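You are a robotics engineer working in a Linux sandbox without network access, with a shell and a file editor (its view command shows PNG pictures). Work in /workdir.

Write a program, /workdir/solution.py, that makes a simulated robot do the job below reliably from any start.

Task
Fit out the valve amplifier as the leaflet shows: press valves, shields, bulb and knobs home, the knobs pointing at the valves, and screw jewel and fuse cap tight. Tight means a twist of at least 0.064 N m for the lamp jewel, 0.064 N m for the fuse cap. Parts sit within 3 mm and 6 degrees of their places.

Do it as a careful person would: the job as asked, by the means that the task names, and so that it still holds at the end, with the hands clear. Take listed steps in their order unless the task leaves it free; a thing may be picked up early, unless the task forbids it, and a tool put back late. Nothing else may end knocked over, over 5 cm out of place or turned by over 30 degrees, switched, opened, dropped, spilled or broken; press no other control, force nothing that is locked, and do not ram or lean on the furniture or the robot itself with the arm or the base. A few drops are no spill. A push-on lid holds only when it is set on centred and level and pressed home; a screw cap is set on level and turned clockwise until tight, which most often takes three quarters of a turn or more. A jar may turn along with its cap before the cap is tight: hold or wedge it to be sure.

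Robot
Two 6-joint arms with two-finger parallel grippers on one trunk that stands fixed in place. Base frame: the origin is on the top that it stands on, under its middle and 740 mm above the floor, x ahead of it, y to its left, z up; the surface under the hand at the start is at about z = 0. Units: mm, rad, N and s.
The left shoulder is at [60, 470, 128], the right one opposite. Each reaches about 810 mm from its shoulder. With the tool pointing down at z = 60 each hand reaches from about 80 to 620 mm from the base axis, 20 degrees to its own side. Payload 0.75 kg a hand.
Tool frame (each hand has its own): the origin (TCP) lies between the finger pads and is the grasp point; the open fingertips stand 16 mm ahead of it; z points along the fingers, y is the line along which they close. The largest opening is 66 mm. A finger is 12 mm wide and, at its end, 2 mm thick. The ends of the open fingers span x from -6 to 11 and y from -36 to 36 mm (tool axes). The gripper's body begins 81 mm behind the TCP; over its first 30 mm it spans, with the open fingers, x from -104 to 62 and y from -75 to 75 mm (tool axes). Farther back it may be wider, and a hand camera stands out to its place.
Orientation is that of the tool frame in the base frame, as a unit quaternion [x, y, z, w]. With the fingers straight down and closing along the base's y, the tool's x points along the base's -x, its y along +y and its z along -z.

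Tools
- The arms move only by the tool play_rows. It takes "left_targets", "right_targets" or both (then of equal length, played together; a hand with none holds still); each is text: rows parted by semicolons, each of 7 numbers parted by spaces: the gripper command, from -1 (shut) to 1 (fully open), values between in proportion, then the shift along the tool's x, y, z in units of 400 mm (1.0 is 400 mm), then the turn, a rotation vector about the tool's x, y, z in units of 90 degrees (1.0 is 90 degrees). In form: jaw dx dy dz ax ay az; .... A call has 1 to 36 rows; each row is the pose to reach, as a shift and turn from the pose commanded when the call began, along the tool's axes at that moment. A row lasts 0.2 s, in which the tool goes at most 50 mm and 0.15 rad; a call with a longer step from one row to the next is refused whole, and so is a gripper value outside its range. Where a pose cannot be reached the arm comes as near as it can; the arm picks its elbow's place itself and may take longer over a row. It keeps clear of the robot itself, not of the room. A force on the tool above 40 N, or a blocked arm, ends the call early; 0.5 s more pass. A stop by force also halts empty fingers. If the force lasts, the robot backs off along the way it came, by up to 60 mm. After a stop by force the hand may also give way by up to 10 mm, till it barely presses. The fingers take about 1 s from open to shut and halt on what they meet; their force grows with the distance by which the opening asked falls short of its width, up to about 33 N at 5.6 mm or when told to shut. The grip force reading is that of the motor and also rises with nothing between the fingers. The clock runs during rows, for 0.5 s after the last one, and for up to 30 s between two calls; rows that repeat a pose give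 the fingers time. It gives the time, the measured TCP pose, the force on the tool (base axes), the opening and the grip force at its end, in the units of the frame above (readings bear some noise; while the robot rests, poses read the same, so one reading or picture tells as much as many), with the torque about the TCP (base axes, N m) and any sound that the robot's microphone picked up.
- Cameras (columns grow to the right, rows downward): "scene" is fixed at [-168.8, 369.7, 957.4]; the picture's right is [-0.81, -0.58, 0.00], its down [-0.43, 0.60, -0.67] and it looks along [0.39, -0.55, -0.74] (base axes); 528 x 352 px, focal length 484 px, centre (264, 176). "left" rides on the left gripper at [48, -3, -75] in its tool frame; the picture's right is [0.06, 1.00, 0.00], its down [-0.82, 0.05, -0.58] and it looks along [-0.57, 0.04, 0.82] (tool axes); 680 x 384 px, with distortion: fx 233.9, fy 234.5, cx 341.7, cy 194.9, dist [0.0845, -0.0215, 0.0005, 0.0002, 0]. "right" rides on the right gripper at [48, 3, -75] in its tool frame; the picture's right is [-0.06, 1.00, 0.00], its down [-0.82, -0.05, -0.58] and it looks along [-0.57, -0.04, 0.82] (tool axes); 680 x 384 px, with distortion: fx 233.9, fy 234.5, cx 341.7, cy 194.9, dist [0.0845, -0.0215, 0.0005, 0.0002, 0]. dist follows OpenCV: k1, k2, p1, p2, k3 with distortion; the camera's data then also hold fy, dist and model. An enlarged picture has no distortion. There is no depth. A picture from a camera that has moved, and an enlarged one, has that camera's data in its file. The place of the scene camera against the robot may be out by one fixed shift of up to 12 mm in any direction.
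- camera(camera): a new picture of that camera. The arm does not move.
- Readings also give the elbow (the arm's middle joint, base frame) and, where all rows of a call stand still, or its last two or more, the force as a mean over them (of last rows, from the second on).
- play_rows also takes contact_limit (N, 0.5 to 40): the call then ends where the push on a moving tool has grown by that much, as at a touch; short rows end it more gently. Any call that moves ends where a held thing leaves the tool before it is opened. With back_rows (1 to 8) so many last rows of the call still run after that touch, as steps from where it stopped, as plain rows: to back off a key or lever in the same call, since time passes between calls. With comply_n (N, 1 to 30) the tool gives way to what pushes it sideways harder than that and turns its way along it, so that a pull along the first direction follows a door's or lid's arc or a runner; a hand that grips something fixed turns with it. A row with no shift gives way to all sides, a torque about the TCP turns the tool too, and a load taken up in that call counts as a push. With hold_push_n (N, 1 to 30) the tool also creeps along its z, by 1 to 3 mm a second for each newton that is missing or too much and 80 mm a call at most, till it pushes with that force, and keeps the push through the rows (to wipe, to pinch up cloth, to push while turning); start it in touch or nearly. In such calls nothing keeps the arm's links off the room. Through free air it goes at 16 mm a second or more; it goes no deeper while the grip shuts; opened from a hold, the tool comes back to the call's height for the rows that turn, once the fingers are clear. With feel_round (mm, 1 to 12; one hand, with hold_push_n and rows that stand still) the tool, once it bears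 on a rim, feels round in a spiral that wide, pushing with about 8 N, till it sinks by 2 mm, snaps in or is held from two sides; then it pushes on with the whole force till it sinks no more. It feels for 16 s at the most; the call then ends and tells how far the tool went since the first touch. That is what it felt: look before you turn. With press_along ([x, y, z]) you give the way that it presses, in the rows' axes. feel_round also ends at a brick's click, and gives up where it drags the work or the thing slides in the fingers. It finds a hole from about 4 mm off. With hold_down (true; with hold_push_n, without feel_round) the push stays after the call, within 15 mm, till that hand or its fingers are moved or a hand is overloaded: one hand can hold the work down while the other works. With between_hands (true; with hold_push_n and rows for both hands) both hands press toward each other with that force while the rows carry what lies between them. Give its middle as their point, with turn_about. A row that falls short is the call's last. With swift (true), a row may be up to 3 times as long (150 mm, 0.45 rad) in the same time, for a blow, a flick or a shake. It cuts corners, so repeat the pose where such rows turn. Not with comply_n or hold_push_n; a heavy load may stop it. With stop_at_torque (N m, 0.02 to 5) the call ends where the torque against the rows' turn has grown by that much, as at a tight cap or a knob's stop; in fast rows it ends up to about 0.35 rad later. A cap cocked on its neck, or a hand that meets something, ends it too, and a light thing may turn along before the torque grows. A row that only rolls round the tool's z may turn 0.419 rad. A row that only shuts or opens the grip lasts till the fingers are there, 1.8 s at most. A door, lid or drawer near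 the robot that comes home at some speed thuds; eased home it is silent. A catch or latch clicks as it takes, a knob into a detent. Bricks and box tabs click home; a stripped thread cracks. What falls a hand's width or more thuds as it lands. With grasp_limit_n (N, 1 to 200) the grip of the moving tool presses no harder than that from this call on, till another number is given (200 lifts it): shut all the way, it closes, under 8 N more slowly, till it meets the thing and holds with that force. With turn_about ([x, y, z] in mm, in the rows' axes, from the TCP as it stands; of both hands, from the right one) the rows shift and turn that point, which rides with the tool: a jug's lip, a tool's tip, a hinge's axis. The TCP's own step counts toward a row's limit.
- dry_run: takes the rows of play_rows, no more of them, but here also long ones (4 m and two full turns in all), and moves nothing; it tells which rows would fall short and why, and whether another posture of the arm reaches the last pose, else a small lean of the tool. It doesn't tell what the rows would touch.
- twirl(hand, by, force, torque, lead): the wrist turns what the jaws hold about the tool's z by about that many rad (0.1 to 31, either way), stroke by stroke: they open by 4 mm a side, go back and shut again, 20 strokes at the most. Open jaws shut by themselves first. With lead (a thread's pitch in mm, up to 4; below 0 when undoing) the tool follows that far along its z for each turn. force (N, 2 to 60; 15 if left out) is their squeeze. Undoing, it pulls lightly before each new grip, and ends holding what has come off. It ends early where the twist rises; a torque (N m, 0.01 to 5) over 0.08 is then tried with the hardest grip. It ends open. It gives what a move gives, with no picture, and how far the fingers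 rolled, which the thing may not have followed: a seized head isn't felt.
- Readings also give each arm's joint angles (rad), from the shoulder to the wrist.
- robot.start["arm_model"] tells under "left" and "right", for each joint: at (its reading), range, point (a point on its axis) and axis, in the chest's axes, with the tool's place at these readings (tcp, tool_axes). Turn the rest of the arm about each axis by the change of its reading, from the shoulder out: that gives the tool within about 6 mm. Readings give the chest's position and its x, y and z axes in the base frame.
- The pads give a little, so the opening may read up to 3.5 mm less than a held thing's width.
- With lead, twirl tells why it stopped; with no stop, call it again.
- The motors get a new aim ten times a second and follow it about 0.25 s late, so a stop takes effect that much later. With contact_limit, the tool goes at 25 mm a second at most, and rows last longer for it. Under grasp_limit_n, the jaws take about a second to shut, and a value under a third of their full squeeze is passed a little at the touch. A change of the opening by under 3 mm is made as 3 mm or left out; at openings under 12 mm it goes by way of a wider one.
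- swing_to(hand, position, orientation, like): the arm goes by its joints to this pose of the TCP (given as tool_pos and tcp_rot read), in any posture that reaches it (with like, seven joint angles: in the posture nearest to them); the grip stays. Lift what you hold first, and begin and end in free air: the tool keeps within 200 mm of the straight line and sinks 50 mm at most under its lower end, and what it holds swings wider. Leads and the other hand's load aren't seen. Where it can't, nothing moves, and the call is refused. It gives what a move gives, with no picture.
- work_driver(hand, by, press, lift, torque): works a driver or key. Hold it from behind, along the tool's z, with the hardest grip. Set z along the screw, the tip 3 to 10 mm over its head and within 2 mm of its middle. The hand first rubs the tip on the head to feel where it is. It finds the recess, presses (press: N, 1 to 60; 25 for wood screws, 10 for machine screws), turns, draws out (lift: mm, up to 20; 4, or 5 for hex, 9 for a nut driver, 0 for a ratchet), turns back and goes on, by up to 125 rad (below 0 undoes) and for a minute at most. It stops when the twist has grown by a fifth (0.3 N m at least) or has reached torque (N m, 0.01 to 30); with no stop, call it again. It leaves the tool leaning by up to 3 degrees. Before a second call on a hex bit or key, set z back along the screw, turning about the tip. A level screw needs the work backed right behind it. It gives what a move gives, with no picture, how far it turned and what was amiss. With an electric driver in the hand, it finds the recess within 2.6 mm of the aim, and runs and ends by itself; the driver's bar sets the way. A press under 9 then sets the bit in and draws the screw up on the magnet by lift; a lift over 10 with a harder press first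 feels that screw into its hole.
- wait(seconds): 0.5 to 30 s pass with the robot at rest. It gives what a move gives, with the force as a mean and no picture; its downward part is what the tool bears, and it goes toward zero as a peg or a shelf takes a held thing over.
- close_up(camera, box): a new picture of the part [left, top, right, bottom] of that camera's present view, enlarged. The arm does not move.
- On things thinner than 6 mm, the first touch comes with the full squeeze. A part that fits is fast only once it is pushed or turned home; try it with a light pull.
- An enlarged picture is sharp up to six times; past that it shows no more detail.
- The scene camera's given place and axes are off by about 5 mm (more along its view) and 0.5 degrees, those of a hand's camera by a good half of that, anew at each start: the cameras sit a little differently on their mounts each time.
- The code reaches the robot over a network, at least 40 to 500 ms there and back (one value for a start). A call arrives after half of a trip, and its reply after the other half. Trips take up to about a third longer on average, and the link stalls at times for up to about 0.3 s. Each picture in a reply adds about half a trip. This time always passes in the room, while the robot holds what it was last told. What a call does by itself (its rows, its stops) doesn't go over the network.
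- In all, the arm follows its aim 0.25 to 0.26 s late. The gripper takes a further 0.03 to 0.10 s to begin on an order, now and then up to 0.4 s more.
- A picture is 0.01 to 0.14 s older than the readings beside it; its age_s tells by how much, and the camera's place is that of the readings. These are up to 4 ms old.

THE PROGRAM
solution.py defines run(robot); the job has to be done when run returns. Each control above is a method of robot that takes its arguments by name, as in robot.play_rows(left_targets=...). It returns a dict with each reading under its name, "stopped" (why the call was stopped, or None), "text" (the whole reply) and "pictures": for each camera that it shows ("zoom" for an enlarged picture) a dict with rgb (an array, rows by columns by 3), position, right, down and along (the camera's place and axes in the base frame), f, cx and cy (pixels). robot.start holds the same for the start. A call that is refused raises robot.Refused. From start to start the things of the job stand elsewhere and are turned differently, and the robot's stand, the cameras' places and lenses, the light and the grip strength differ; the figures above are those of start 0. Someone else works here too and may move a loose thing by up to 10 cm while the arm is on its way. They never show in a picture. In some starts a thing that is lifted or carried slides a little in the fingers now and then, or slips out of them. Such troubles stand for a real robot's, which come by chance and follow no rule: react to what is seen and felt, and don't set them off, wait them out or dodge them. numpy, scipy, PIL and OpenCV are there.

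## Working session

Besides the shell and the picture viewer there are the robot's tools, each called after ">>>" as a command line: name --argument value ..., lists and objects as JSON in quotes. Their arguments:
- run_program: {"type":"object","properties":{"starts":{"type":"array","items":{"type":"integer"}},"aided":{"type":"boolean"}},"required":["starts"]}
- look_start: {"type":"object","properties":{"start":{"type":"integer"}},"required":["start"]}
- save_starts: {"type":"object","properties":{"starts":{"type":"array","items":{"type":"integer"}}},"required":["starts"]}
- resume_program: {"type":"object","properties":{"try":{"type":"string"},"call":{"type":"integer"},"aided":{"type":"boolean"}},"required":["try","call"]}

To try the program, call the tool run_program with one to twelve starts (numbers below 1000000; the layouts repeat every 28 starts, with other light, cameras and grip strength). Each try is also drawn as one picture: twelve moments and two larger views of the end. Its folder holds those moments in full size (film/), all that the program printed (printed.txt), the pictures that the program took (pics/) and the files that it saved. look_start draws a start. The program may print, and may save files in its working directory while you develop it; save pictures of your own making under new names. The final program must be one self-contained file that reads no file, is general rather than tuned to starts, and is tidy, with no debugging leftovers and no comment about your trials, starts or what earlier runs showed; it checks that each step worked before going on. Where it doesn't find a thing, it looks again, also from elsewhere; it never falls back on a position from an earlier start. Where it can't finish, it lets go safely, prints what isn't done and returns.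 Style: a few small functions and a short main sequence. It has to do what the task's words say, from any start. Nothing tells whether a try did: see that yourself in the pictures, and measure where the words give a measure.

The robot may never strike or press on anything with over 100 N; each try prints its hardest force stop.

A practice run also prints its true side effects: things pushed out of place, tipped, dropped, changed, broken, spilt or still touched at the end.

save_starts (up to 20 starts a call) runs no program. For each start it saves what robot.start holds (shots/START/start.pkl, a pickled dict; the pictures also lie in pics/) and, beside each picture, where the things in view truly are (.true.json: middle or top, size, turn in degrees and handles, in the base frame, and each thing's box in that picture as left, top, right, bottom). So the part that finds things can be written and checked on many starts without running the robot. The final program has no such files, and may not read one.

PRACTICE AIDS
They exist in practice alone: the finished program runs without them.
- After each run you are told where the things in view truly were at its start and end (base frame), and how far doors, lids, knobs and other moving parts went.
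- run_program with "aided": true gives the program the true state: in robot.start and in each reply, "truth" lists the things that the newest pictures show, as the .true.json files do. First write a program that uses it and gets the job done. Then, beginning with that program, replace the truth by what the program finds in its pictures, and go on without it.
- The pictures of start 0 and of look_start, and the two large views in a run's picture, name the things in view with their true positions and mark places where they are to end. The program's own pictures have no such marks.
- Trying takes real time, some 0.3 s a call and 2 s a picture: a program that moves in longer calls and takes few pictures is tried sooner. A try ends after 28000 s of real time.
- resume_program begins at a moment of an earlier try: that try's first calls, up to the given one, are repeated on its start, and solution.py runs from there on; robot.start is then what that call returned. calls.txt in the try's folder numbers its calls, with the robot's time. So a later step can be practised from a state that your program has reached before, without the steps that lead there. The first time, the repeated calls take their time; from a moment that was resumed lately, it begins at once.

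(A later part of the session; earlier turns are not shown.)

```bash
cd /workdir && cat src/f_plan.py && cat /tmp/g.py
```

```text
# ---------------------------------------------------------------- room for the hand

class Bench:
    """Where the parts are: (kind, pose) for the loose ones and for those that are fitted."""

    def __init__(self):
        self.loose, self.fitted = [], []
        self.tried = []  # the stances in which the hand has gone for parts

    def wanted(self, kind):
        return len(kind.places) - sum(other is kind for other, _ in self.fitted)

    def missing(self, kind):
        return self.wanted(kind) - sum(other is kind for other, _ in self.loose)

    def obstacles(self, but):
        """Rounded boxes (x, y, half length, half width, rounding, top) for all that is not at but."""
        boxes = [(0, 0, 78, 151, 2, 0), (58, -75, 16, 39, 2, 48), (58, 71, 14, 29, 2, 38), (58, 131, 0, 0, 13, 48),
                 (-86, 117, 9, 16, 2, TABLE + 4), (-86, -117, 9, 16, 2, TABLE + 4)]
        for kind, pose in self.loose + self.fitted:
            if norm(pose[:2, 3] - but[:2]) > 8:
                discs = ((-7, 6.5), (0, 7), (8, 5), (15, 4)) if kind.pointed else ((0, kind.radius),)
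                boxes += [(*apply(pose, (x, 0, 0))[:2], 0, 0, radius, pose[2, 3] + kind.height) for x, radius in discs]
        # The leaflet leans back behind the chassis, but not where a part stands.
        right = max([-330] + [pose[1, 3] + 50 for _, pose in self.loose if pose[0, 3] > 110 and pose[1, 3] < 0])
        for x in range(115, 260, 15):
            boxes.append((x + 100, (330 + right) / 2, 98, (330 - right) / 2, 2, TABLE + 1.8 * (x - 100)))
        return np.array(boxes)


def hand_points(opening):
    """Points on the fingers, their rail, the camera and the motor block, in the tool frame."""
    points = [grid((22, 22), (79, 8), (0, 1)) + (0, 0, -73), grid((11, 11), (18, 9), (0, 1)) + (53, 0, -73),
              grid((27, 9), (32, 8), (0, 1)) + (-88, 0, -97)]
    for back in range(0, 90, 8):
        outside, half = min(2 + 0.42 * back, 26), min(4.5 + 0.38 * back, 29)
        middle = (3 - 0.05 * back, (opening + outside) / 2, 16 - back)
        section = grid((half, half / 2), (outside / 2, outside / 2), (0, 1)) + middle
        points += [section, section * (1, -1, 1)]
    return np.concatenate(points)


def clearance(arm, stance, hand, obstacles):
    """The hand's gap to the obstacles and the arm's base at a stance, or less where the arm is near its limits."""
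    tool = tool_pose(stance, PADS)
    points = apply(tool, hand)[:, None]
    outside = np.maximum(np.abs(points[..., :2] - obstacles[:, :2]) - obstacles[:, 2:4], 0)
    beside, over = norm(outside, axis=2) - obstacles[:, 4], points[..., 2] - obstacles[:, 5]
    gap = np.where(over > 0, np.hypot(np.maximum(beside, 0), over), beside).min()
    wrist = apply(tool, WRIST) - arm.shoulder()
    to_base = norm((points - arm.shoulder())[..., :2], axis=2).min() - 86
    stretch, fold = REACH + 5 - norm(wrist + (0, 0, 55)), norm(wrist[:2] * (1, 0.63)) - 120
    return min(gap, to_base, stretch, fold, 165 - abs(wrap(stance[3] - heading(wrist))))


def stances(arm, bench, kind, foot, yaws, pitch, opening):
    """(clearance, stance) for gripping a part that has its foot here, for each yaw."""
    hand, obstacles = hand_points(opening), bench.obstacles(foot)
    height = kind.grasp + kind.pointed * abs(pitch) / 15  # leaning fingers must still clear a knob's skirt
    options = [arm.unwound(np.r_[foot + (0, 0, height), yaw, pitch]) for yaw in yaws]
    return [(clearance(arm, stance, hand, obstacles), stance) for stance in options]


def plan(arm, bench, kind, pose, place):
    """The roomiest and plainest way to take a part and to fit it: (merit, clearance, stance, opening) for each.

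    A knob is taken by its sides or, to get it out of a spot with no room for that, by its ends.
    """
    def best(foot, yaws, pitch, opening, pointer):
        merits = []
        for gap, stance in stances(arm, bench, kind, foot, yaws, pitch, opening):
            awkward = abs(stance[3] - heading(foot - arm.shoulder())) / 50 + abs(pitch - kind.pitch) / 15
            askew = kind.pointed * abs(wrap(4 * (stance[3] - pointer))) / 40 + 5 * (opening > kind.gape)
            failed = sum(norm((stance - other) / (10, 10, 10, 25, 8)) < 1 for other in bench.tried)
            merits.append((min(gap, 7) + 3 * min(gap - 3, 0) - awkward - askew - 3 * failed, gap, stance, opening))
        return max(merits, key=score_of)

    all_round, pointer = np.arange(0, 360, 10), heading(pose[:3, 0])
    ways = [(all_round, kind.gape, all_round)]
    if kind.pointed:
        ways = [(pointer + flip + turn + np.arange(-40, 41, 10), gape, [flip])
                for flip in (0, 180) for turn, gape in ((0, kind.gape), (90, 2 * kind.radius + 8))]
    pairs = [(best(pose[:3, 3], taking, pitch, gape, pointer),
              best(np.r_[place, kind.home], fitting, pitch, kind.width + 9, 0))
             for pitch in range(-10, MOST_PITCH + 1, 10) for taking, gape, fitting in ways]
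    return max(pairs, key=lambda pair: pair[0][0] + pair[1][0])


def free_spot(arm, bench, kind, yaw, pitch):
    """The place on the table before the chassis with the most room to stand a part on."""
    def room(spot):
        gap = stances(arm, bench, kind, spot, [yaw], pitch, arm.opening + 9)[0][0]
        return min([gap + 45, 60] + [norm(spot - pose[:3, 3]) for _, pose in bench.loose])

    return max(grid((30, 30), (90, 30), (0, 1)) + (-180, 0, TABLE), key=room)


def sweep(arm, bench, kind, place, pitch):
    """The widest free stroke for screwing at a place: its first and last yaw."""
    yaws = heading(np.r_[place, 0] - arm.shoulder()) + np.arange(-100, 101, 5)
    free = [gap > 3 for gap, _ in stances(arm, bench, kind, np.r_[place, kind.home - 3], yaws, pitch, kind.width + 7)]
    spans = [(last - first, yaws[last], yaws[first]) for last in range(len(yaws)) for first in range(last)
             if all(free[first:last + 1])]
    if not spans:
        raise Trouble("there is no room to turn it")
    return max(spans)[1:]


import sys; sys.path.insert(0,'/workdir/dev')
from hook import *
import tracing as tr
class R:
    def __init__(s): s.start={}
arm,bench=tr.restore(R(),'/workdir/runs/043_start23/ck17.pkl'); k=KIND['knob']; P=bench.loose[0][1]; print(P[:3,3],sol.heading(P[:3,0]))
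yaws=np.arange(-40,41,10)
print(yaws)
for op in (46,42,34,27):
  print(op)
  for pitch in (10,20,30,40):
    print(pitch,np.array([g for g,_ in sol.stances(arm,bench,k,P[:3,3],yaws,pitch,op)]).round(1))
print(sol.plan(arm,bench,k,P,k.places[4]))
import inspect; print(inspect.getsource(sol.plan))
```

```bash
cd /workdir && cat src/g_take.py && cat src/h_fit.py
```

```text
# ---------------------------------------------------------------- finding and taking a part

def body(kind, pose):
    return apply(pose, np.r_[lathe((0, kind.radius / 2)), np.concatenate([points for points, _ in kind.solids])])


def look_for(arm, bench, lookout, kinds):
    """Adds the missing parts of these kinds that show from a lookout to the bench."""
    kinds = sorted(filter(bench.missing, kinds), key=lambda kind: -kind.radius)
    if not kinds:
        return
    arm.travel(lookout)
    picture = arm.look_past_fingers((170, 0, 510, 192))
    for kind in kinds:
        for part in bench.loose + bench.fitted:
            picture.hide(apply(inv(picture.camera), body(*part)))
        found = sightings(picture, kind, kind.foot)[:bench.missing(kind)]
        bench.loose += [(kind, pose) for likeness, pose in found if likeness > 0.36]


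def survey(arm, bench, first=0):
    """Finds the loose parts from their lookouts, and from beside these where some do not show."""
    bench.loose = []
    asides = [(0, 0, 0, 0, 0), (-50, 0, 0, 20, 0), (40, 0, 0, -20, 0), (0, 60, 0, 0, 0), (0, -60, 0, 0, 0),
              (-110, 0, 0, 30, 0)]
    for aside in asides[first:] + asides[:first]:
        for lookout in (OVER_BOARD, OVER_KNOBS, OVER_TRAY):
            look_for(arm, bench, np.add(lookout, aside), [kind for kind in KINDS if kind.lookout == lookout])


def overlook(arm, position):
    """A stance from which the camera has a good view of a place on the table."""
    way = position - arm.shoulder()
    pitch = np.clip((norm(way[:2]) - 400) / 7, 0, 30)
    return np.r_[position[:2] - 2.5 * pitch * way[:2] / norm(way[:2]), CLEAR, heading(way), pitch]


def locate(arm, kind, pose, within):
    """Looks closely at a loose part and returns its pose."""
    picture = arm.look_at(kind, pose, within + 7)
    rough = search(picture, kind, pose, grid((within, 1), (within, 1), (0, 1)), range(-20, 21, 10), 0.7)[1]
    score, pose = best_match(picture, kind, (pose, rough), (2, 2, 0.1))
    if score < 0.5:
        raise Trouble("it is not where it was seen")
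    return pose


def holds(arm, kind):
    return arm.jaw == -1 and arm.opening > kind.width - 3


def check_grip(arm, kind):
    if not holds(arm, kind) or arm.opening > kind.width + 3 and not kind.pointed:
        raise Trouble("it is not rightly between the fingers")


@dataclass
class Held:
    """A part in the hand."""
    kind: Kind
    pose: np.ndarray    # in the tool frame
    yaw: float          # of the hand when it fits the part
    source: np.ndarray  # the part's pose before it was taken
    grasp: np.ndarray   # the stance that took it
    askew: bool         # whether it has to be put down and taken anew


def take(arm, bench, kind, place):
    """Picks up the part of this kind that is easiest to get at."""
    stock = [part for part in bench.loose if part[0] is kind]
    if not stock:
        raise Trouble("it was not found")
    part = max(stock, key=lambda part: sum(way[0] for way in plan(arm, bench, *part, place)))
    arm.travel(overlook(arm, part[1][:3, 3]))
    pose = locate(arm, kind, part[1], 10)
    (_, room, grasp, gape), (_, room_there, put, _) = plan(arm, bench, kind, pose, place)
    if min(room, room_there) < 0:
        raise Trouble("there is no room for the hand")
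    bench.tried.append(grasp)
    arm.grip(gape)
    arm.travel(grasp)
    over = kind.height - kind.grasp + 10
    arm.lower(grasp, over + 12, over)
    pose = locate(arm, kind, pose, 3)
    grasp = np.r_[pose[:2, 3], grasp[2:]]
    arm.lower(grasp, over - 5, over / 3, 0)
    if norm((arm.stance() - grasp)[:3]) > 6:
        raise Trouble("the hand does not get down to it")
    arm.grip(0)
    check_grip(arm, kind)
    foot = apply(inv(arm.tool(arm.joints)), pose[:3, 3]) * (1, 0, 1)
    flipped = kind.pointed and abs(wrap(heading(pose[:3, 0]) - grasp[3])) > 90
    in_hand = pose_of((0, np.radians(arm.stance()[4] - 180), 0), foot) @ upright((0, 0, 0), 180 * flipped)
    bench.loose = [other for other in bench.loose if other is not part]
    arm.move(raised(grasp, 10), step=4)
    arm.move(raised(grasp, 35), step=10)
    askew = kind.pointed and (gape > kind.gape or arm.opening > kind.width + 2.5)
    return Held(kind, in_hand, put[3], pose, grasp, askew)


# ---------------------------------------------------------------- fitting a part

def seat_at(arm, held, position, yaw):
    """Works at the held part's foot, and returns the stance that has it upright at a position."""
    tool = upright(position, 0 if held.kind.pointed else yaw) @ inv(held.pose)
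    arm.work_at(held.pose[:3, 3], np.arcsin(tool[2, 1]))
    return arm.unwound(stance_of(tool, arm.tip))


def look_in_hand(arm, held):
    """Finds how far a knob has slid across the fingers, or a tall part has swivelled between them."""
    kind = held.kind
    picture = arm.look_at(kind, arm.tool(arm.joints) @ held.pose, 25)
    tool = picture.camera @ inv(arm.mount)
    pose = tool @ held.pose
    if kind.pointed:
        guess = search(picture, kind, pose, grid((8, 1), (0, 1), (0, 1)), [0], 0.7)[1]
        pose = refine(picture, kind, guess, (1.5, 0.7, 0.3))[1]
    else:
        tilts, slides = np.radians(grid((6 * kind.bulged, 3), (21, 3))), grid((1, 1), (1, 1), (4.5, 1.5))
        rough = [search(picture, kind, pose @ kind.swivel(*tilt), slides, [0], 0.8) for tilt in tilts]
        guesses = [pose] + [guess for _, guess in sorted(rough, key=score_of)[-10:]]
        pose = best_match(picture, kind, guesses, (0.7, 0.7, 1.2), 0.1)[1]
    held.pose = inv(tool) @ pose


def line_up(arm, held, place, missed):
    """Brings the held part over its place. Returns the stance that has it home."""
    kind = held.kind
    check_grip(arm, kind)
    seat = seat_at(arm, held, (*place, kind.home), held.yaw)
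    arm.travel(seat)
    check_grip(arm, kind)
    arm.lower(seat, kind.depth + 35, kind.depth + 20)
    check_grip(arm, kind)
    if kind.pointed or kind.bulged or kind.tall and missed:
        look_in_hand(arm, held)
    seat = seat_at(arm, held, (*place, kind.home), held.yaw)
    if abs(seat[4] - held.grasp[4]) > 12 or seat[4] > MOST_PITCH + 5:
        raise Trouble("it has swivelled in the fingers")
    return seat


def bear_down(arm, load, most):
    """Pushes a little harder than the load, and straight down."""
    lead = min(arm.stance()[2] - 2 - arm.goal[2], 0)
    arm.move(raised(arm.goal, lead), step=2, push=min(max(load + 3, arm.push + 1.5), most))


def lead_in(arm, kind, seat, missed):
    """Lowers the part gently. Returns the force that the arm reads in free air, or None if the part meets a rim."""
    arm.lower(seat, kind.depth + 13, kind.depth + 8, kind.depth + 3)
    free = arm.force
    if missed and kind.fixing == "snap" and not kind.tall:
        arm.feel()
        return free if norm(arm.goal[:3] - seat[:3]) < 6 else None
    for _ in range(30):
        load, sunk = arm.force - free, seat[2] + kind.depth - arm.stance()[2]
        most = 5 + kind.drag * (1 if sunk > 1 else 0.45)
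        if arm.snapped() or sunk > min(0.4 * kind.depth, 8):
            return free
        if load > most or arm.stopped:
            return None
        if load > 3 and kind.tall:
            bear_down(arm, load, most + 3)
        else:
            arm.move(raised(arm.goal, -1.5))
    return None


def press(arm, level, free, most):
    """Goes on down to this level, pushing harder as it resists, until there is a snap or most newtons."""
    for _ in range(30):
        load = arm.force - free
        if arm.snapped() or load > most - 2 or arm.stance()[2] < level - 7:
            return
        if load > 3 and most > 10:
            bear_down(arm, load, most)
        else:
            arm.move(raised(arm.goal, -10 if arm.goal[2] > level + 22 else -3 if most > 10 else -1.5), step=3)
        if arm.stopped:
            return


def set_in(arm, held, place):
    """Brings the part into its place, trying round about where it meets a rim. Returns the stance of that place."""
    kind = held.kind
    asides = [(0, 0), (0, 0), (1.5, 0), (-1.5, 0), (0, 1.5), (0, -1.5), (3, 0), (-3, 0)]
    for misses, (forward, left) in enumerate(asides):
        seat = line_up(arm, held, place, misses > 0)
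        seat[:3] += apply(upright((0, 0, 0), seat[3]), (forward, left, 0))
        free = lead_in(arm, kind, seat, misses > 0)
        if free is not None:
            press(arm, seat[2], free, kind.force)
            off = arm.stance() - seat
            slid = off[2] < -5 and norm(off[:2]) < 2.5
            if arm.snapped() or slid or kind.fixing != "snap" and off[2] < 4:
                return seat
        arm.move(raised(arm.goal, seat[2] + kind.depth + 10 - arm.goal[2]), step=5)
    raise Trouble("it does not go into its place")


def straighten(arm, held, place):
    """Rocks a valve upright in its socket, by bringing the point between the pads over the socket's middle."""
    arm.move(arm.goal)
    arm.work_at(apply(held.pose, (0, 0, held.kind.grasp)), arm.roll)
    arm.lower(np.r_[place, arm.stance()[2], arm.goal[3:]], 0, 0, 0)


def let_go(arm, kind):
    """Eases off, opens the fingers and lifts them clear of the part."""
    if arm.push:
        arm.move(arm.goal)
    if arm.jaw == -1:
        arm.grip(max(kind.width, arm.opening) + 9)
    arm.work_at(PADS)
    arm.move(raised(arm.goal, kind.height - kind.grasp + 20), step=8)


def press_top(arm, kind, seat):
    """Presses the part that stands in its place home with the fingertips."""
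    top = np.r_[seat[:2], kind.home + kind.height, seat[3], min(seat[4], 10)]
    arm.travel(top)
    arm.grip(kind.hole)
    arm.work_at(FINGERTIPS)
    arm.lower(top, 30, 20, 14, 9)
    press(arm, top[2], arm.force, 32)
    arm.move(raised(top, 20), step=5)
    arm.work_at(PADS)


def screw(arm, bench, kind, seat):
    """Turns the part clockwise, stroke by stroke, until two strokes running are stopped by its twist."""
    first, last = sweep(arm, bench, kind, seat[:2], seat[4])
    tip, top, stops = arm.tip, arm.stance()[2], 0
    for stroke in range(22):
        start = np.r_[seat[:2], top - min(0.3 * stroke, 2.5), first, seat[4]]
        arm.move(np.r_[start[:3], last, start[4]], push=2, stop_at_torque=0.13)
        stops = stops + 1 if arm.stopped else 0
        if stops == 2:
            return
        if stops:
            let_go(arm, kind)
            arm.work_at(tip)
            arm.travel(start)
            arm.lower(start, 35, 20, 10, 0)
        else:
            arm.grip(kind.width + 7)
            arm.move(start)
        arm.grip(0)
        check_grip(arm, kind)
    raise Trouble("it does not come tight")


def put_down(arm, held, position):
    """Stands the held part at a position."""
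    seat = seat_at(arm, held, position, held.grasp[3])
    seat[3] = held.grasp[3]
    arm.travel(seat)
    arm.lower(seat, 40, 28, 20)
    press(arm, seat[2], arm.force, 7)
    let_go(arm, held.kind)


def install(arm, bench, held, place):
    """Puts the held part in its place and makes it fast."""
    kind, arm.sounds = held.kind, []
    if held.askew:
        raise Trouble("it is not square in the fingers")
    seat = set_in(arm, held, place)
    if kind.fixing == "screw":
        screw(arm, bench, kind, seat)
    if kind.bulged and arm.snapped():
        straighten(arm, held, place)
    let_go(arm, kind)
    if kind.fixing == "snap" and not arm.snapped():
        press_top(arm, kind, seat)
        if not arm.snapped():
            raise Trouble("it does not snap home")


def free_hand(arm, bench, kind, held):
    """Leaves the hand empty and high, whatever it was doing."""
    arm.adrift = True
    if held and holds(arm, kind):
        put_down(arm, held, free_spot(arm, bench, kind, *held.grasp[3:]) if kind.pointed else held.source[:3, 3])
    else:
        let_go(arm, kind)
    arm.travel(arm.goal)


def fit_part(arm, bench, kind, place):
    """Fits one part. After a mishap it looks over the bench again and starts anew."""
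    for attempt in range(5):
        held = None
        try:
            held = take(arm, bench, kind, place)
            install(arm, bench, held, place)
            bench.fitted.append((kind, upright((*place, kind.home))))
            return
        except (Trouble, arm.robot.Refused) as trouble:
            print(f"{kind.name}: {trouble}")
            free_hand(arm, bench, kind, held)
            if attempt == 4:
                raise
            survey(arm, bench, attempt)


def run(robot):
    arm, bench = Arm(robot), Bench()
    try:
        calibrate(arm)
        survey(arm, bench)
        for kind in KINDS:
            for place in kind.places:
                fit_part(arm, bench, kind, place)
        arm.travel((-120, 0, 170, 0, 20))
    except (Trouble, robot.Refused) as trouble:
        left = ", ".join(f"{bench.wanted(kind)} x {kind.name}" for kind in KINDS if bench.wanted(kind))
        print(f"Stopped because {trouble}. Not fitted: {left}.")
```

```bash
cd /workdir && cat src/a_base.py src/b_models.py src/d_arm.py && python /tmp/g.py | head -30
```

```text
"""Fits out the valve amplifier with the right arm and its hand camera.

Lengths are in mm. Places are given in the chassis frame: its origin lies on the chassis top in the
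row of sockets, x runs from the front panel to the valves, y along the row and z up. A stance is
(x, y, z, yaw, pitch): where the working point of the hand is, and how the hand is turned and leans
outward, in degrees.
"""
import re
from dataclasses import dataclass

import cv2
import numpy as np
from numpy.linalg import inv, norm
from scipy.optimize import least_squares
from scipy.spatial.transform import Rotation


class Trouble(Exception):
    """A step that could not be done."""


# ---------------------------------------------------------------- geometry

def pose_of(turn=(0, 0, 0), shift=(0, 0, 0)):
    """The 4x4 pose with this rotation vector and translation."""
    pose = np.eye(4)
    pose[:3, :3], pose[:3, 3] = cv2.Rodrigues(np.array(turn, float))[0], shift
    return pose


def pose_from_axes(axes, position):
    return pose_of(Rotation.from_matrix(np.transpose(axes)).as_rotvec(), position)


def turn_of(pose):
    return Rotation.from_matrix(pose[:3, :3]).as_rotvec()


def apply(pose, points):
    return np.asarray(points, float) @ pose[:3, :3].T + pose[:3, 3]


def heading(vector):
    return np.degrees(np.arctan2(vector[1], vector[0]))


def wrap(degrees):
    return (degrees + 180) % 360 - 180


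def upright(position, yaw=0):
    return pose_of((0, 0, np.radians(yaw)), position)


def tool_pose(stance, tip, roll=0):
    """The pose of the tool whose point tip is at the stance, tilted sideways by roll radians."""
    lean = pose_of((roll, 0, 0)) @ pose_of((0, np.radians(180 - stance[4]), 0))
    return upright(stance[:3], stance[3]) @ lean @ pose_of(shift=-np.asarray(tip))


def stance_of(tool, tip):
    return np.r_[apply(tool, tip), heading(tool[:3, 1]) - 90, np.degrees(np.arctan2(-tool[2, 0], -tool[2, 2]))]


def raised(stance, height):
    return stance + np.array([0, 0, height, 0, 0])


# ---------------------------------------------------------------- what things look like
# An edge list has one row for each point: place, tangent (the inside lies to its left) and the
# weights on red, green and blue by which the inside exceeds the outside.

LIGHT, DARK = np.full(3, 1 / 3), np.full(3, -1 / 3)
REDDER, YELLOWER, BLUER = (0.6, -1, 0), (0.5, 0.7, -1), (-1.5, -1.5, 3)
SILVER, MICA, GLASS, SMOKE = (170, 165, 155), (110, 103, 93), (170, 158, 140), (112, 98, 80)
SLATE, BLACK = (54, 52, 50), (46, 38, 29)
RUBY, BROWN, CREAM = (173, 46, 44), (80, 47, 24), (200, 188, 148)

TABLE = -51.5
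SMALL_SOCKETS = [(0, 126), (0, 80), (0, 34)]
LARGE_SOCKETS = [(0, -18), (0, -70), (0, -124)]
SHAFTS = [(-56.1, y) for y in (128, 84, 40, -4, -48)]
PILOT, FUSE_HOLDER = (-56.1, -91), (-56.1, -133)


def arc(centre, radius, count, colour, first=0, last=360):
    angles = np.radians(np.linspace(first, last, count, endpoint=False))
    cos, sin, flat = np.cos(angles), np.sin(angles), np.zeros(count)
    return np.c_[centre + radius * np.c_[cos, sin, flat], -sin, cos, flat, np.tile(colour, (count, 1))]


def line(start, end, count, colour):
    way = np.subtract(end, start)
    points = start + (np.arange(count)[:, None] + 0.5) / count * way
    return np.c_[points, np.tile(np.r_[way / norm(way), colour], (count, 1))]


def chassis_edges():
    """Socket rims and flanges, the red panel, the shafts with their marks and the lamp holder."""
    edges = [arc((*PILOT, 11), 9.6, 24, LIGHT)]
    for sockets, height, rim, flange in ((SMALL_SOCKETS, 9.4, 10.65, 15.6), (LARGE_SOCKETS, 15.4, 16.05, 20.15)):
        for socket in sockets:
            edges += [arc((*socket, height), rim, 40, LIGHT), arc((*socket, 0.8), flange, 16, BLUER, 90, 270)]
    panel = [(-29.1, -151.7, 0), (-29.1, 151.7, 0), (-78.8, 151.7, 0), (-78.8, -151.7, 0)]
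    edges += [line(panel[k - 1], panel[k], (20, 100)[k % 2], REDDER) for k in range(4)]
    for x, y in SHAFTS:
        edges += [arc((x, y, 12.5), 3, 8, YELLOWER, -90, 90),
                  line((-36, y + 0.4, 0), (-31, y + 0.4, 0), 5, DARK),
                  line((-31, y - 0.4, 0), (-36, y - 0.4, 0), 5, DARK)]
    return np.concatenate(edges)


def finger_edges(opening):
    """The outer side, the end and the inner side of both fingers, in the tool frame."""
    sides = [((16.12, 19.6, -23.77), (8.52, 4.4, 12.52), 24), ((7.79, -0.09, 16), (0.6, -0.14, 16), 4),
             ((-2.43, 0.1, 12.71), (-22.04, 5.67, -39.89), 30)]
    finger = np.concatenate([line(*side, DARK) for side in sides])
    finger[:, 1] += opening / 2
    return np.r_[finger, finger * (1, -1, 1, -1, 1, -1, 1, 1, 1)]


def lathe(*profile):
    """The points of a convex round solid, from (height, radius) pairs."""
    return np.concatenate([arc((0, 0, z), radius, 36, LIGHT)[:, :3] for z, radius in profile])


def prism(half_plan, *heights):
    """The points of a convex solid that is mirrored about its x axis."""
    return np.array([(x, side * y, z) for x, y in half_plan for side in (1, -1) for z in heights], float)


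@dataclass(eq=False)
class Kind:
    """A kind of part. Its own frame has the origin in the middle of its foot."""
    name: str
    places: list      # where on the chassis the parts go
    lookout: tuple    # the stance from which its stock is seen
    foot: float       # height of the foot over the table while it is in stock
    radius: float
    height: float
    grasp: float      # height of the pads' middle over the foot
    width: float      # the opening that a good grip reads
    entry: float      # height of the foot when it first meets its place
    home: float       # height of the foot when it is in, before any screwing
    fixing: str       # "snap", "drop" or "screw"
    solids: list      # (points, colour) from the top down; one with no colour only hides the rest
    force: float = 7  # newtons that it is pressed with at the most
    drag: float = 0   # newtons that it may take to lead it in
    hole: float = 0   # width of the hole in its top
    pointed: bool = False
    bulged: bool = False  # whether its glass lets it roll sideways between the pads

    @property
    def gape(self):
        """How far the fingers open to take it."""
        return self.width + (17 if self.pointed else 13)

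    @property
    def pitch(self):
        """The lean of the hand that suits it best."""
        return 20 if self.fixing == "screw" else 0

    @property
    def depth(self):
        return self.entry - self.home

    @property
    def tall(self):
        """Whether a push on its foot easily swivels it between the fingers."""
        return self.height > 50

    def swivel(self, roll, lean, turn=0):
        """Its motion when it rolls, leans and turns by these angles about the point between the pads."""
        return pose_of((roll, lean, turn), (0, 0, self.grasp)) @ pose_of(shift=(0, 0, -self.grasp))


OVER_TRAY, OVER_BOARD, OVER_KNOBS = (-70, 105, 210, 90, 25), (5, -135, 250, -90, 18), (-205, -5, 240, 0, 5)
OCTAL_MICA, OCTAL_BASE = lathe((44.5, 13.6)), lathe((14.5, 15.6), (35, 16))

KINDS = [
    Kind("small valve", SMALL_SOCKETS, OVER_TRAY, 13, 10.5, 59, 23, 19.2, 9.4, 0.7, "snap", [
        (lathe((47.8, 10.4), (53, 8.9), (56, 6), (57, 2)), SILVER), (lathe((40, 9.3)), MICA),
        (lathe((9.5, 10.4), (47.5, 10.4)), SMOKE)], force=24, drag=13),
    Kind("shield", SMALL_SOCKETS, OVER_BOARD, 8, 12.9, 64, 45, 23.8, 60, 0, "snap", [
        (lathe((64, 6.9)), BLACK), (lathe((64, 12.9)), SILVER)], force=30, drag=3, hole=16),
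    Kind("power valve", LARGE_SOCKETS[:2], OVER_TRAY, 6, 16, 86, 48, 27.6, 15.4, 0, "snap", [
        (lathe((76.5, 14.6), (82.6, 12.6), (86, 4)), SILVER), (lathe((46, 11), (70, 13.6)), None),
        (OCTAL_MICA, MICA), (OCTAL_BASE, BLACK)], force=30, drag=10),
    Kind("rectifier", LARGE_SOCKETS[2:], OVER_TRAY, 6, 18.5, 101, 60, 35.4, 15.4, 0, "snap", [
        (lathe((92.3, 13.5), (98.7, 11), (101, 4)), SILVER), (lathe((46, 11), (86, 13)), None),
        (OCTAL_MICA, MICA), (OCTAL_BASE, BROWN)], force=30, drag=10, bulged=True),
    Kind("bulb", [PILOT], OVER_BOARD, 8, 5, 27, 20, 8.7, 11, -1.5, "snap", [
        (lathe((14.1, 4.7), (17.2, 5.2), (23.6, 5.1), (27.2, 3.1)), GLASS), (lathe((10.8, 6)), BROWN)], force=22),
    Kind("jewel", [PILOT], OVER_BOARD, 8, 10.3, 24, 13, 19.8, 25.5, 12, "screw", [
        (lathe((16.7, 8.6), (18.7, 8.7), (23.5, 5.3), (24, 1)), RUBY)]),
    Kind("fuse", [FUSE_HOLDER], OVER_BOARD, 8, 3.1, 32, 26, 5.1, 17, -1.8, "drop", [
        (lathe((31.6, 3.1), (32, 2.5)), SILVER), (lathe((11, 3), (31.4, 3)), GLASS)]),
    Kind("fuse cap", [FUSE_HOLDER], OVER_BOARD, 8, 9.5, 18, 12, 17.7, 30, 19.5, "screw", [
        (lathe((18, 9.5)), SLATE), (lathe((1, 9.4), (18, 9.5)), BLACK)]),
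    Kind("knob", SHAFTS, OVER_KNOBS, 0, 19, 16, 12.5, 10.3, 12.5, 3.4, "snap", [
        (prism([(1, 0.5), (17.4, 0.5)], 16), BLACK),
        (prism([(-12.7, 4), (-1, 5.4), (3, 5.3), (18.7, 1.1)], 1, 15.5), CREAM),
        (lathe((0, 10), (4.2, 10)), CREAM)], force=26, drag=5, pointed=True),
]


# ---------------------------------------------------------------- the arm

JOINTS = [0, 1, 3, 4, 5, 6]                        # the readings that belong to real joints
STIFFNESS = np.array([70, 270, 270, 55, 120, 20])  # N m a radian
PADS, FINGERTIPS, WRIST = np.array([3.0, 0, 12]), (3.5, 0, 16), (0, 0, -200)
REACH = 595                                        # from the shoulder to the wrist
MOST_PITCH = 40                                    # a greater lean straightens the wrist
CLEAR = 124                                        # the height at which the hand passes over everything
FINGER = np.array([(-1.2, -0.3, 16), (7.8, -0.3, 16), (-1.2, 3.5, 16), (8.3, 3.5, 16),
                   (-26, 6.7, -50), (18.2, 6.7, -34), (19, 25, -34), (-26, 30, -50)])


class Kinematics:
    def __init__(self, start):
        model = start["arm_model"]["right"]
        chest = pose_from_axes(start["chest axes"], start["chest position"])
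        axes = np.array(model["axis"])[JOINTS] @ chest[:3, :3].T
        self.axes = axes / norm(axes, axis=1)[:, None]
        self.points = apply(chest, np.array(model["point"])[JOINTS])
        self.at, self.limits = np.array(model["at"])[JOINTS], np.array(model["range"])[JOINTS]
        self.tool = chest @ pose_from_axes(model["tool_axes"], model["tcp"])

    def forward(self, joints):
        """The tool's pose and Jacobian."""
        pose, axes, points = np.eye(4), [], []
        for axis, point, angle in zip(self.axes, self.points, joints - self.at):
            axes.append(pose[:3, :3] @ axis)
            points.append(apply(pose, point))
            pose = pose @ pose_of(axis * angle, point) @ pose_of(shift=-point)
        pose = pose @ self.tool
        return pose, np.r_[np.cross(axes, pose[:3, 3] - points).T, np.transpose(axes)]

    def inverse(self, goal, joints):
        """The joint angles near these that put the tool at the goal."""
        for _ in range(60):
            pose, jacobian = self.forward(joints)
            error = np.r_[goal[:3, 3] - pose[:3, 3], 200 * turn_of(goal @ inv(pose))]
            if norm(error) < 0.01:
                break
            jacobian[3:] *= 200
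            step = np.linalg.solve(jacobian.T @ jacobian + 25 * np.eye(6), jacobian.T @ error)
            joints = np.clip(joints + step * min(1, 0.4 / np.abs(step).max()), *self.limits.T)
        return joints


class Arm:
    """The right arm, moved by where it truly is rather than by where it reads."""

    def __init__(self, robot):
        self.robot, self.kinematics = robot, Kinematics(robot.start)
        self.chassis = np.eye(4)       # the chassis frame in the base frame
        self.offsets = np.zeros(6)     # true joint angles less their readings
        self.hand = pose_of(shift=(0, -0.3, -1.2))  # the true tool frame in that of the joints' model
        self.tip, self.roll, self.jaw = PADS, 0, 1.0
        self.sounds = []
        self.sense = np.zeros(6)       # the way that each joint turned last
        self.trim = np.zeros(3)        # the shift that makes up for the arm's error at this place
        self.read(robot.start)
        self.forget_goal()
        self.adrift = False            # whether a stop has changed the commanded pose
        self.lens = robot.start["pictures"]["right"]
        self.read_mount = self.mount = inv(self.reading) @ self.camera_reading(self.lens)

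    @staticmethod
    def camera_reading(shot):
        return pose_from_axes([shot["right"], shot["down"], shot["along"]], shot["position"])

    def read(self, reply):
        self.reading = pose_of(Rotation.from_quat(reply["right_tcp_rot"]).as_rotvec(), reply["right_tool_pos"])
        self.joints = self.kinematics.inverse(self.reading, np.array(reply["right_joint angles"])[JOINTS])
        self.opening, self.stopped = reply["right_opening"], reply.get("stopped")
        self.force, self.twist = reply["right_contact_force"][2], reply["right_torque"][2]
        self.sounds += re.findall(r"\w+", " ".join(re.findall("heard: (.*)", reply.get("text", ""))))

    def snapped(self):
        """Whether a snap was heard and no pop after it."""
        return [sound for sound in self.sounds if sound in ("snap", "pop")][-1:] == ["snap"]

    def forget_goal(self):
        self.command, self.goal, self.push = self.reading, self.stance(), 0

    def tool(self, joints):
        """The tool's true pose at these joint readings."""
        return inv(self.chassis) @ self.kinematics.forward(joints + self.offsets)[0] @ self.hand

    def stance(self):
        return self.unwound(stance_of(self.tool(self.joints), self.tip))

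    def shoulder(self):
        return apply(inv(self.chassis), self.kinematics.points[1])

    def unwound(self, stance):
        """The same stance, with its yaw within half a turn of the way that the arm points."""
        way = heading(stance[:3] - self.shoulder())
        return np.r_[stance[:3], way + wrap(stance[3] - way), stance[4]]

    def within_reach(self, stance):
        """The stance, drawn toward the shoulder as far as the arm's length demands."""
        wrist = apply(tool_pose(stance, self.tip), WRIST) - self.shoulder()
        share = min(1, np.sqrt(REACH ** 2 - wrist[2] ** 2) / norm(wrist[:2]))
        return stance + np.r_[(share - 1) * wrist[:2], 0, 0, 0]

    def work_at(self, tip, roll=0):
        """Makes this point of the tool frame the one that stances refer to, and sets the hand's sideways tilt."""
        self.goal = np.r_[apply(tool_pose(self.goal, self.tip, self.roll), tip), self.goal[3:]]
        self.tip, self.roll = np.array(tip, float), roll

    def play(self, poses, **options):
        """Plays tool poses, as they read."""
        for first in range(0, len(poses), 36):
            batch = poses[first:first + 36]
            steps = [inv(self.command) @ pose for pose in batch]
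            rows = [np.r_[self.jaw, step[:3, 3] / 400, turn_of(step) / (np.pi / 2)] for step in steps]
            text = ";".join(" ".join(f"{value:.5f}" for value in row) for row in rows)
            self.read(self.robot.play_rows(right_targets=text, **options))
            self.command = batch[-1]
            if self.stopped:
                self.forget_goal()
                self.adrift = True
                break

    def feel(self):
        """Bears down lightly and feels round for a hole."""
        self.play([self.command] * 3, hold_push_n=5, feel_round=4, press_along=(-self.command[2, :3]).tolist())
        self.forget_goal()
        self.adrift = True

    def grip(self, opening):
        self.jaw = np.clip(opening / 33 - 1, -1, 1)
        self.play([self.command])

    def aim(self, joints, push):
        """The pose to command so that the soft joints come to these readings and push down.

        Friction and weight leave each joint off its aim by some thousandths of a radian, by the way it turned last.
        """
        tool, jacobian = self.kinematics.forward(joints)
        lag_forward = np.array([-1, 2.5, 0, -1.5, -3, -2]) / 1000
        lag_back = np.array([1, -0.088 * jacobian[2, 1] - 8.6, 18, 1.5, 3, 2]) / 1000
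        lag = (lag_forward + lag_back) / 2 + self.sense * (lag_forward - lag_back) / 2
        lever = (jacobian[2] + np.cross(jacobian[3:].T, tool[:3, :3] @ self.tip)[:, 2]) / 1000
        return self.kinematics.forward(joints - lag - lever * push / STIFFNESS)[0]

    def move(self, goal, step=30, push=0, rest=0, **options):
        """Goes straight to a stance in rows of step mm, to end pushing down with push newtons."""
        def joints_for(stance, near):
            pose = self.chassis @ tool_pose(self.within_reach(stance), self.tip, self.roll) @ inv(self.hand)
            return self.kinematics.inverse(pose, near + self.offsets) - self.offsets

        goal = np.array(goal, float)
        way = goal - self.goal
        count = int(np.ceil(max(norm(way[:3]) / step, norm(way[3:]) / 6, abs(push - self.push) / 5, 1)))
        joints, poses = joints_for(self.goal, self.joints), [self.command]
        for share in np.arange(1, count + 1) / count:
            joints, before = joints_for(self.goal + share * way, joints), joints
            self.sense = np.clip(self.sense + (joints - before) / 0.001, -1, 1)
            trim = pose_of(shift=self.chassis[:3, :3] @ self.trim)
            poses += rows_between(poses[-1], trim @ self.aim(joints, self.push + share * (push - self.push)))
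        self.goal, self.push = goal, push
        self.play(poses[1:] + poses[-1:] * rest, **options)

    def anchor(self):
        """Makes the robot's commanded pose known again, by naming it outright."""
        position, turn = self.command[:3, 3].tolist(), Rotation.from_matrix(self.command[:3, :3]).as_quat().tolist()
        posture = np.insert(self.joints, 2, 0).tolist()
        self.read(self.robot.swing_to(hand="right", position=position, orientation=turn, like=posture))
        self.adrift = False

    def travel(self, goal):
        """Rises clear of everything and goes over a stance."""
        self.trim = np.zeros(3)
        if self.goal[2] < CLEAR - 5:
            self.move(raised(self.goal, CLEAR - self.goal[2]))
        if self.adrift:
            self.anchor()
        self.move(raised(np.array(goal, float), max(0, CLEAR - goal[2])), rest=1)

    def lower(self, goal, *heights):
        """Comes down through these heights over a stance, trimming away the error at each."""
        for height in heights:
            self.move(raised(goal, height), step=15)
            if self.stopped or self.force > 25:
                raise Trouble("the hand has met something on its way down")
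            self.trim = self.trim + (raised(goal, height) - self.stance())[:3] * (0.7, 0.7, 0.5)

    def look(self, box=None):
        """A picture of the whole view or of a box in it, with the fingers left in."""
        if box is None:
            shot = self.robot.camera(camera="right")["pictures"]["right"]
        else:
            shot = self.robot.close_up(camera="right", box=[int(edge) for edge in box])["pictures"]["zoom"]
        joints = self.kinematics.inverse(self.camera_reading(shot) @ inv(self.read_mount), self.joints)
        picture = Picture(shot, joints, self.opening)
        picture.camera = self.tool(joints) @ self.mount
        return picture

    def look_past_fingers(self, box):
        picture = self.look(box)
        for side in (1, -1):
            picture.hide(apply(inv(self.mount), (FINGER + (0, self.opening / 2, 0)) * (1, side, 1)))
        return picture

    def look_at(self, kind, pose, margin):
        """An enlarged picture of a part at this pose and of margin mm around it."""
        corners = grid(*[(kind.radius + margin,) * 2] * 2, (kind.height / 2,) * 2) + (0, 0, kind.height / 2)
        corners = apply(inv(self.tool(self.joints) @ self.mount) @ pose, corners)
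        pixels = Picture(self.lens, self.joints, self.opening).project(corners)
        half = np.array([680, 384]) * np.clip(np.max(np.ptp(pixels, axis=0) / (1360, 768)), 0.1, 0.5)
        middle = np.clip((pixels.min(0) + pixels.max(0)) / 2, half, (680, 384) - half)
        return self.look_past_fingers(np.r_[middle - half, middle + half])


def rows_between(start, end):
    """Poses from start to end, no farther apart than a row can go."""
    turn, shift = turn_of(end @ inv(start)), end[:3, 3] - start[:3, 3]
    count = int(max(norm(shift) / 46, norm(turn) / 0.14)) + 1
    return [pose_of(turn * share, start[:3, 3] + shift * share) @ pose_of(turn_of(start))
            for share in np.arange(1, count + 1) / count]


[-91.71  20.23 -51.5 ] 67.0494037584239
[-40 -30 -20 -10   0  10  20  30  40]
46
10 [-5.5 -5.5 -2.  -2.  -1.4 -2.  -4.4 -4.9 -5.3]
20 [-5.7 -2.  -2.  -2.   4.1 -2.  -2.  -2.2 -4.6]
30 [-2.  -2.  -2.   1.6  5.8  1.6 -2.  -2.  -2.5]
40 [-2.  -2.  -2.   1.4  5.7  1.4 -2.  -2.  -2. ]
42
10 [-5.2 -5.4 -2.  -2.  -1.4 -2.  -5.2 -5.3 -5. ]
20 [-4.9 -2.  -2.  -2.   4.1 -2.  -2.  -2.  -5.2]
30 [-2.  -2.  -2.   1.9  5.8  1.9 -2.  -2.  -2. ]
40 [-2.  -2.  -1.8  1.8  5.7  1.8 -1.8 -2.  -2. ]
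34
10 [-4.7 -4.5 -4.8 -2.  -1.4 -2.  -3.7 -5.3 -5. ]
20 [-4.5 -2.  -2.  -1.4  4.1 -1.4 -2.  -2.  -4.4]
30 [-2.  -2.  -1.1  2.6  5.8  2.6 -1.1 -2.  -2. ]
40 [-2.  -2.  -0.4  2.5  5.7  2.5 -0.4 -2.  -2. ]
27
10 [-3.5 -5.6 -4.2 -2.  -1.4 -2.  -3.1 -6.5 -5.1]
20 [-4.8 -2.  -2.  -0.8  4.1 -0.8 -2.  -2.4 -3.9]
30 [-2.  -2.   0.1  3.2  5.8  3.2  0.1 -2.  -2. ]
40 [-2.  -1.3  0.8  3.1  5.7  3.1  0.8 -1.3 -2. ]
((np.float64(-21.751179966589767), np.float64(-2.904734215921365), array([-91.71,  20.23, -39.  ,  57.05,   0.  ]), 27.3), (np.float64(6.230136260729185), np.float64(7.5089876430270905), array([-56.1, -48. ,  15.9,  -0. ,   0. ]), 19.3))
def plan(arm, bench, kind, pose, place):
    """The roomiest and plainest way to take a part and to fit it: (merit, clearance, stance, opening) for each.

    A knob is taken by its sides or, to get it out of a spot with no room for that, by its ends.
    """
    def best(foot, yaws, pitch, opening, pointer):
        merits = []
```

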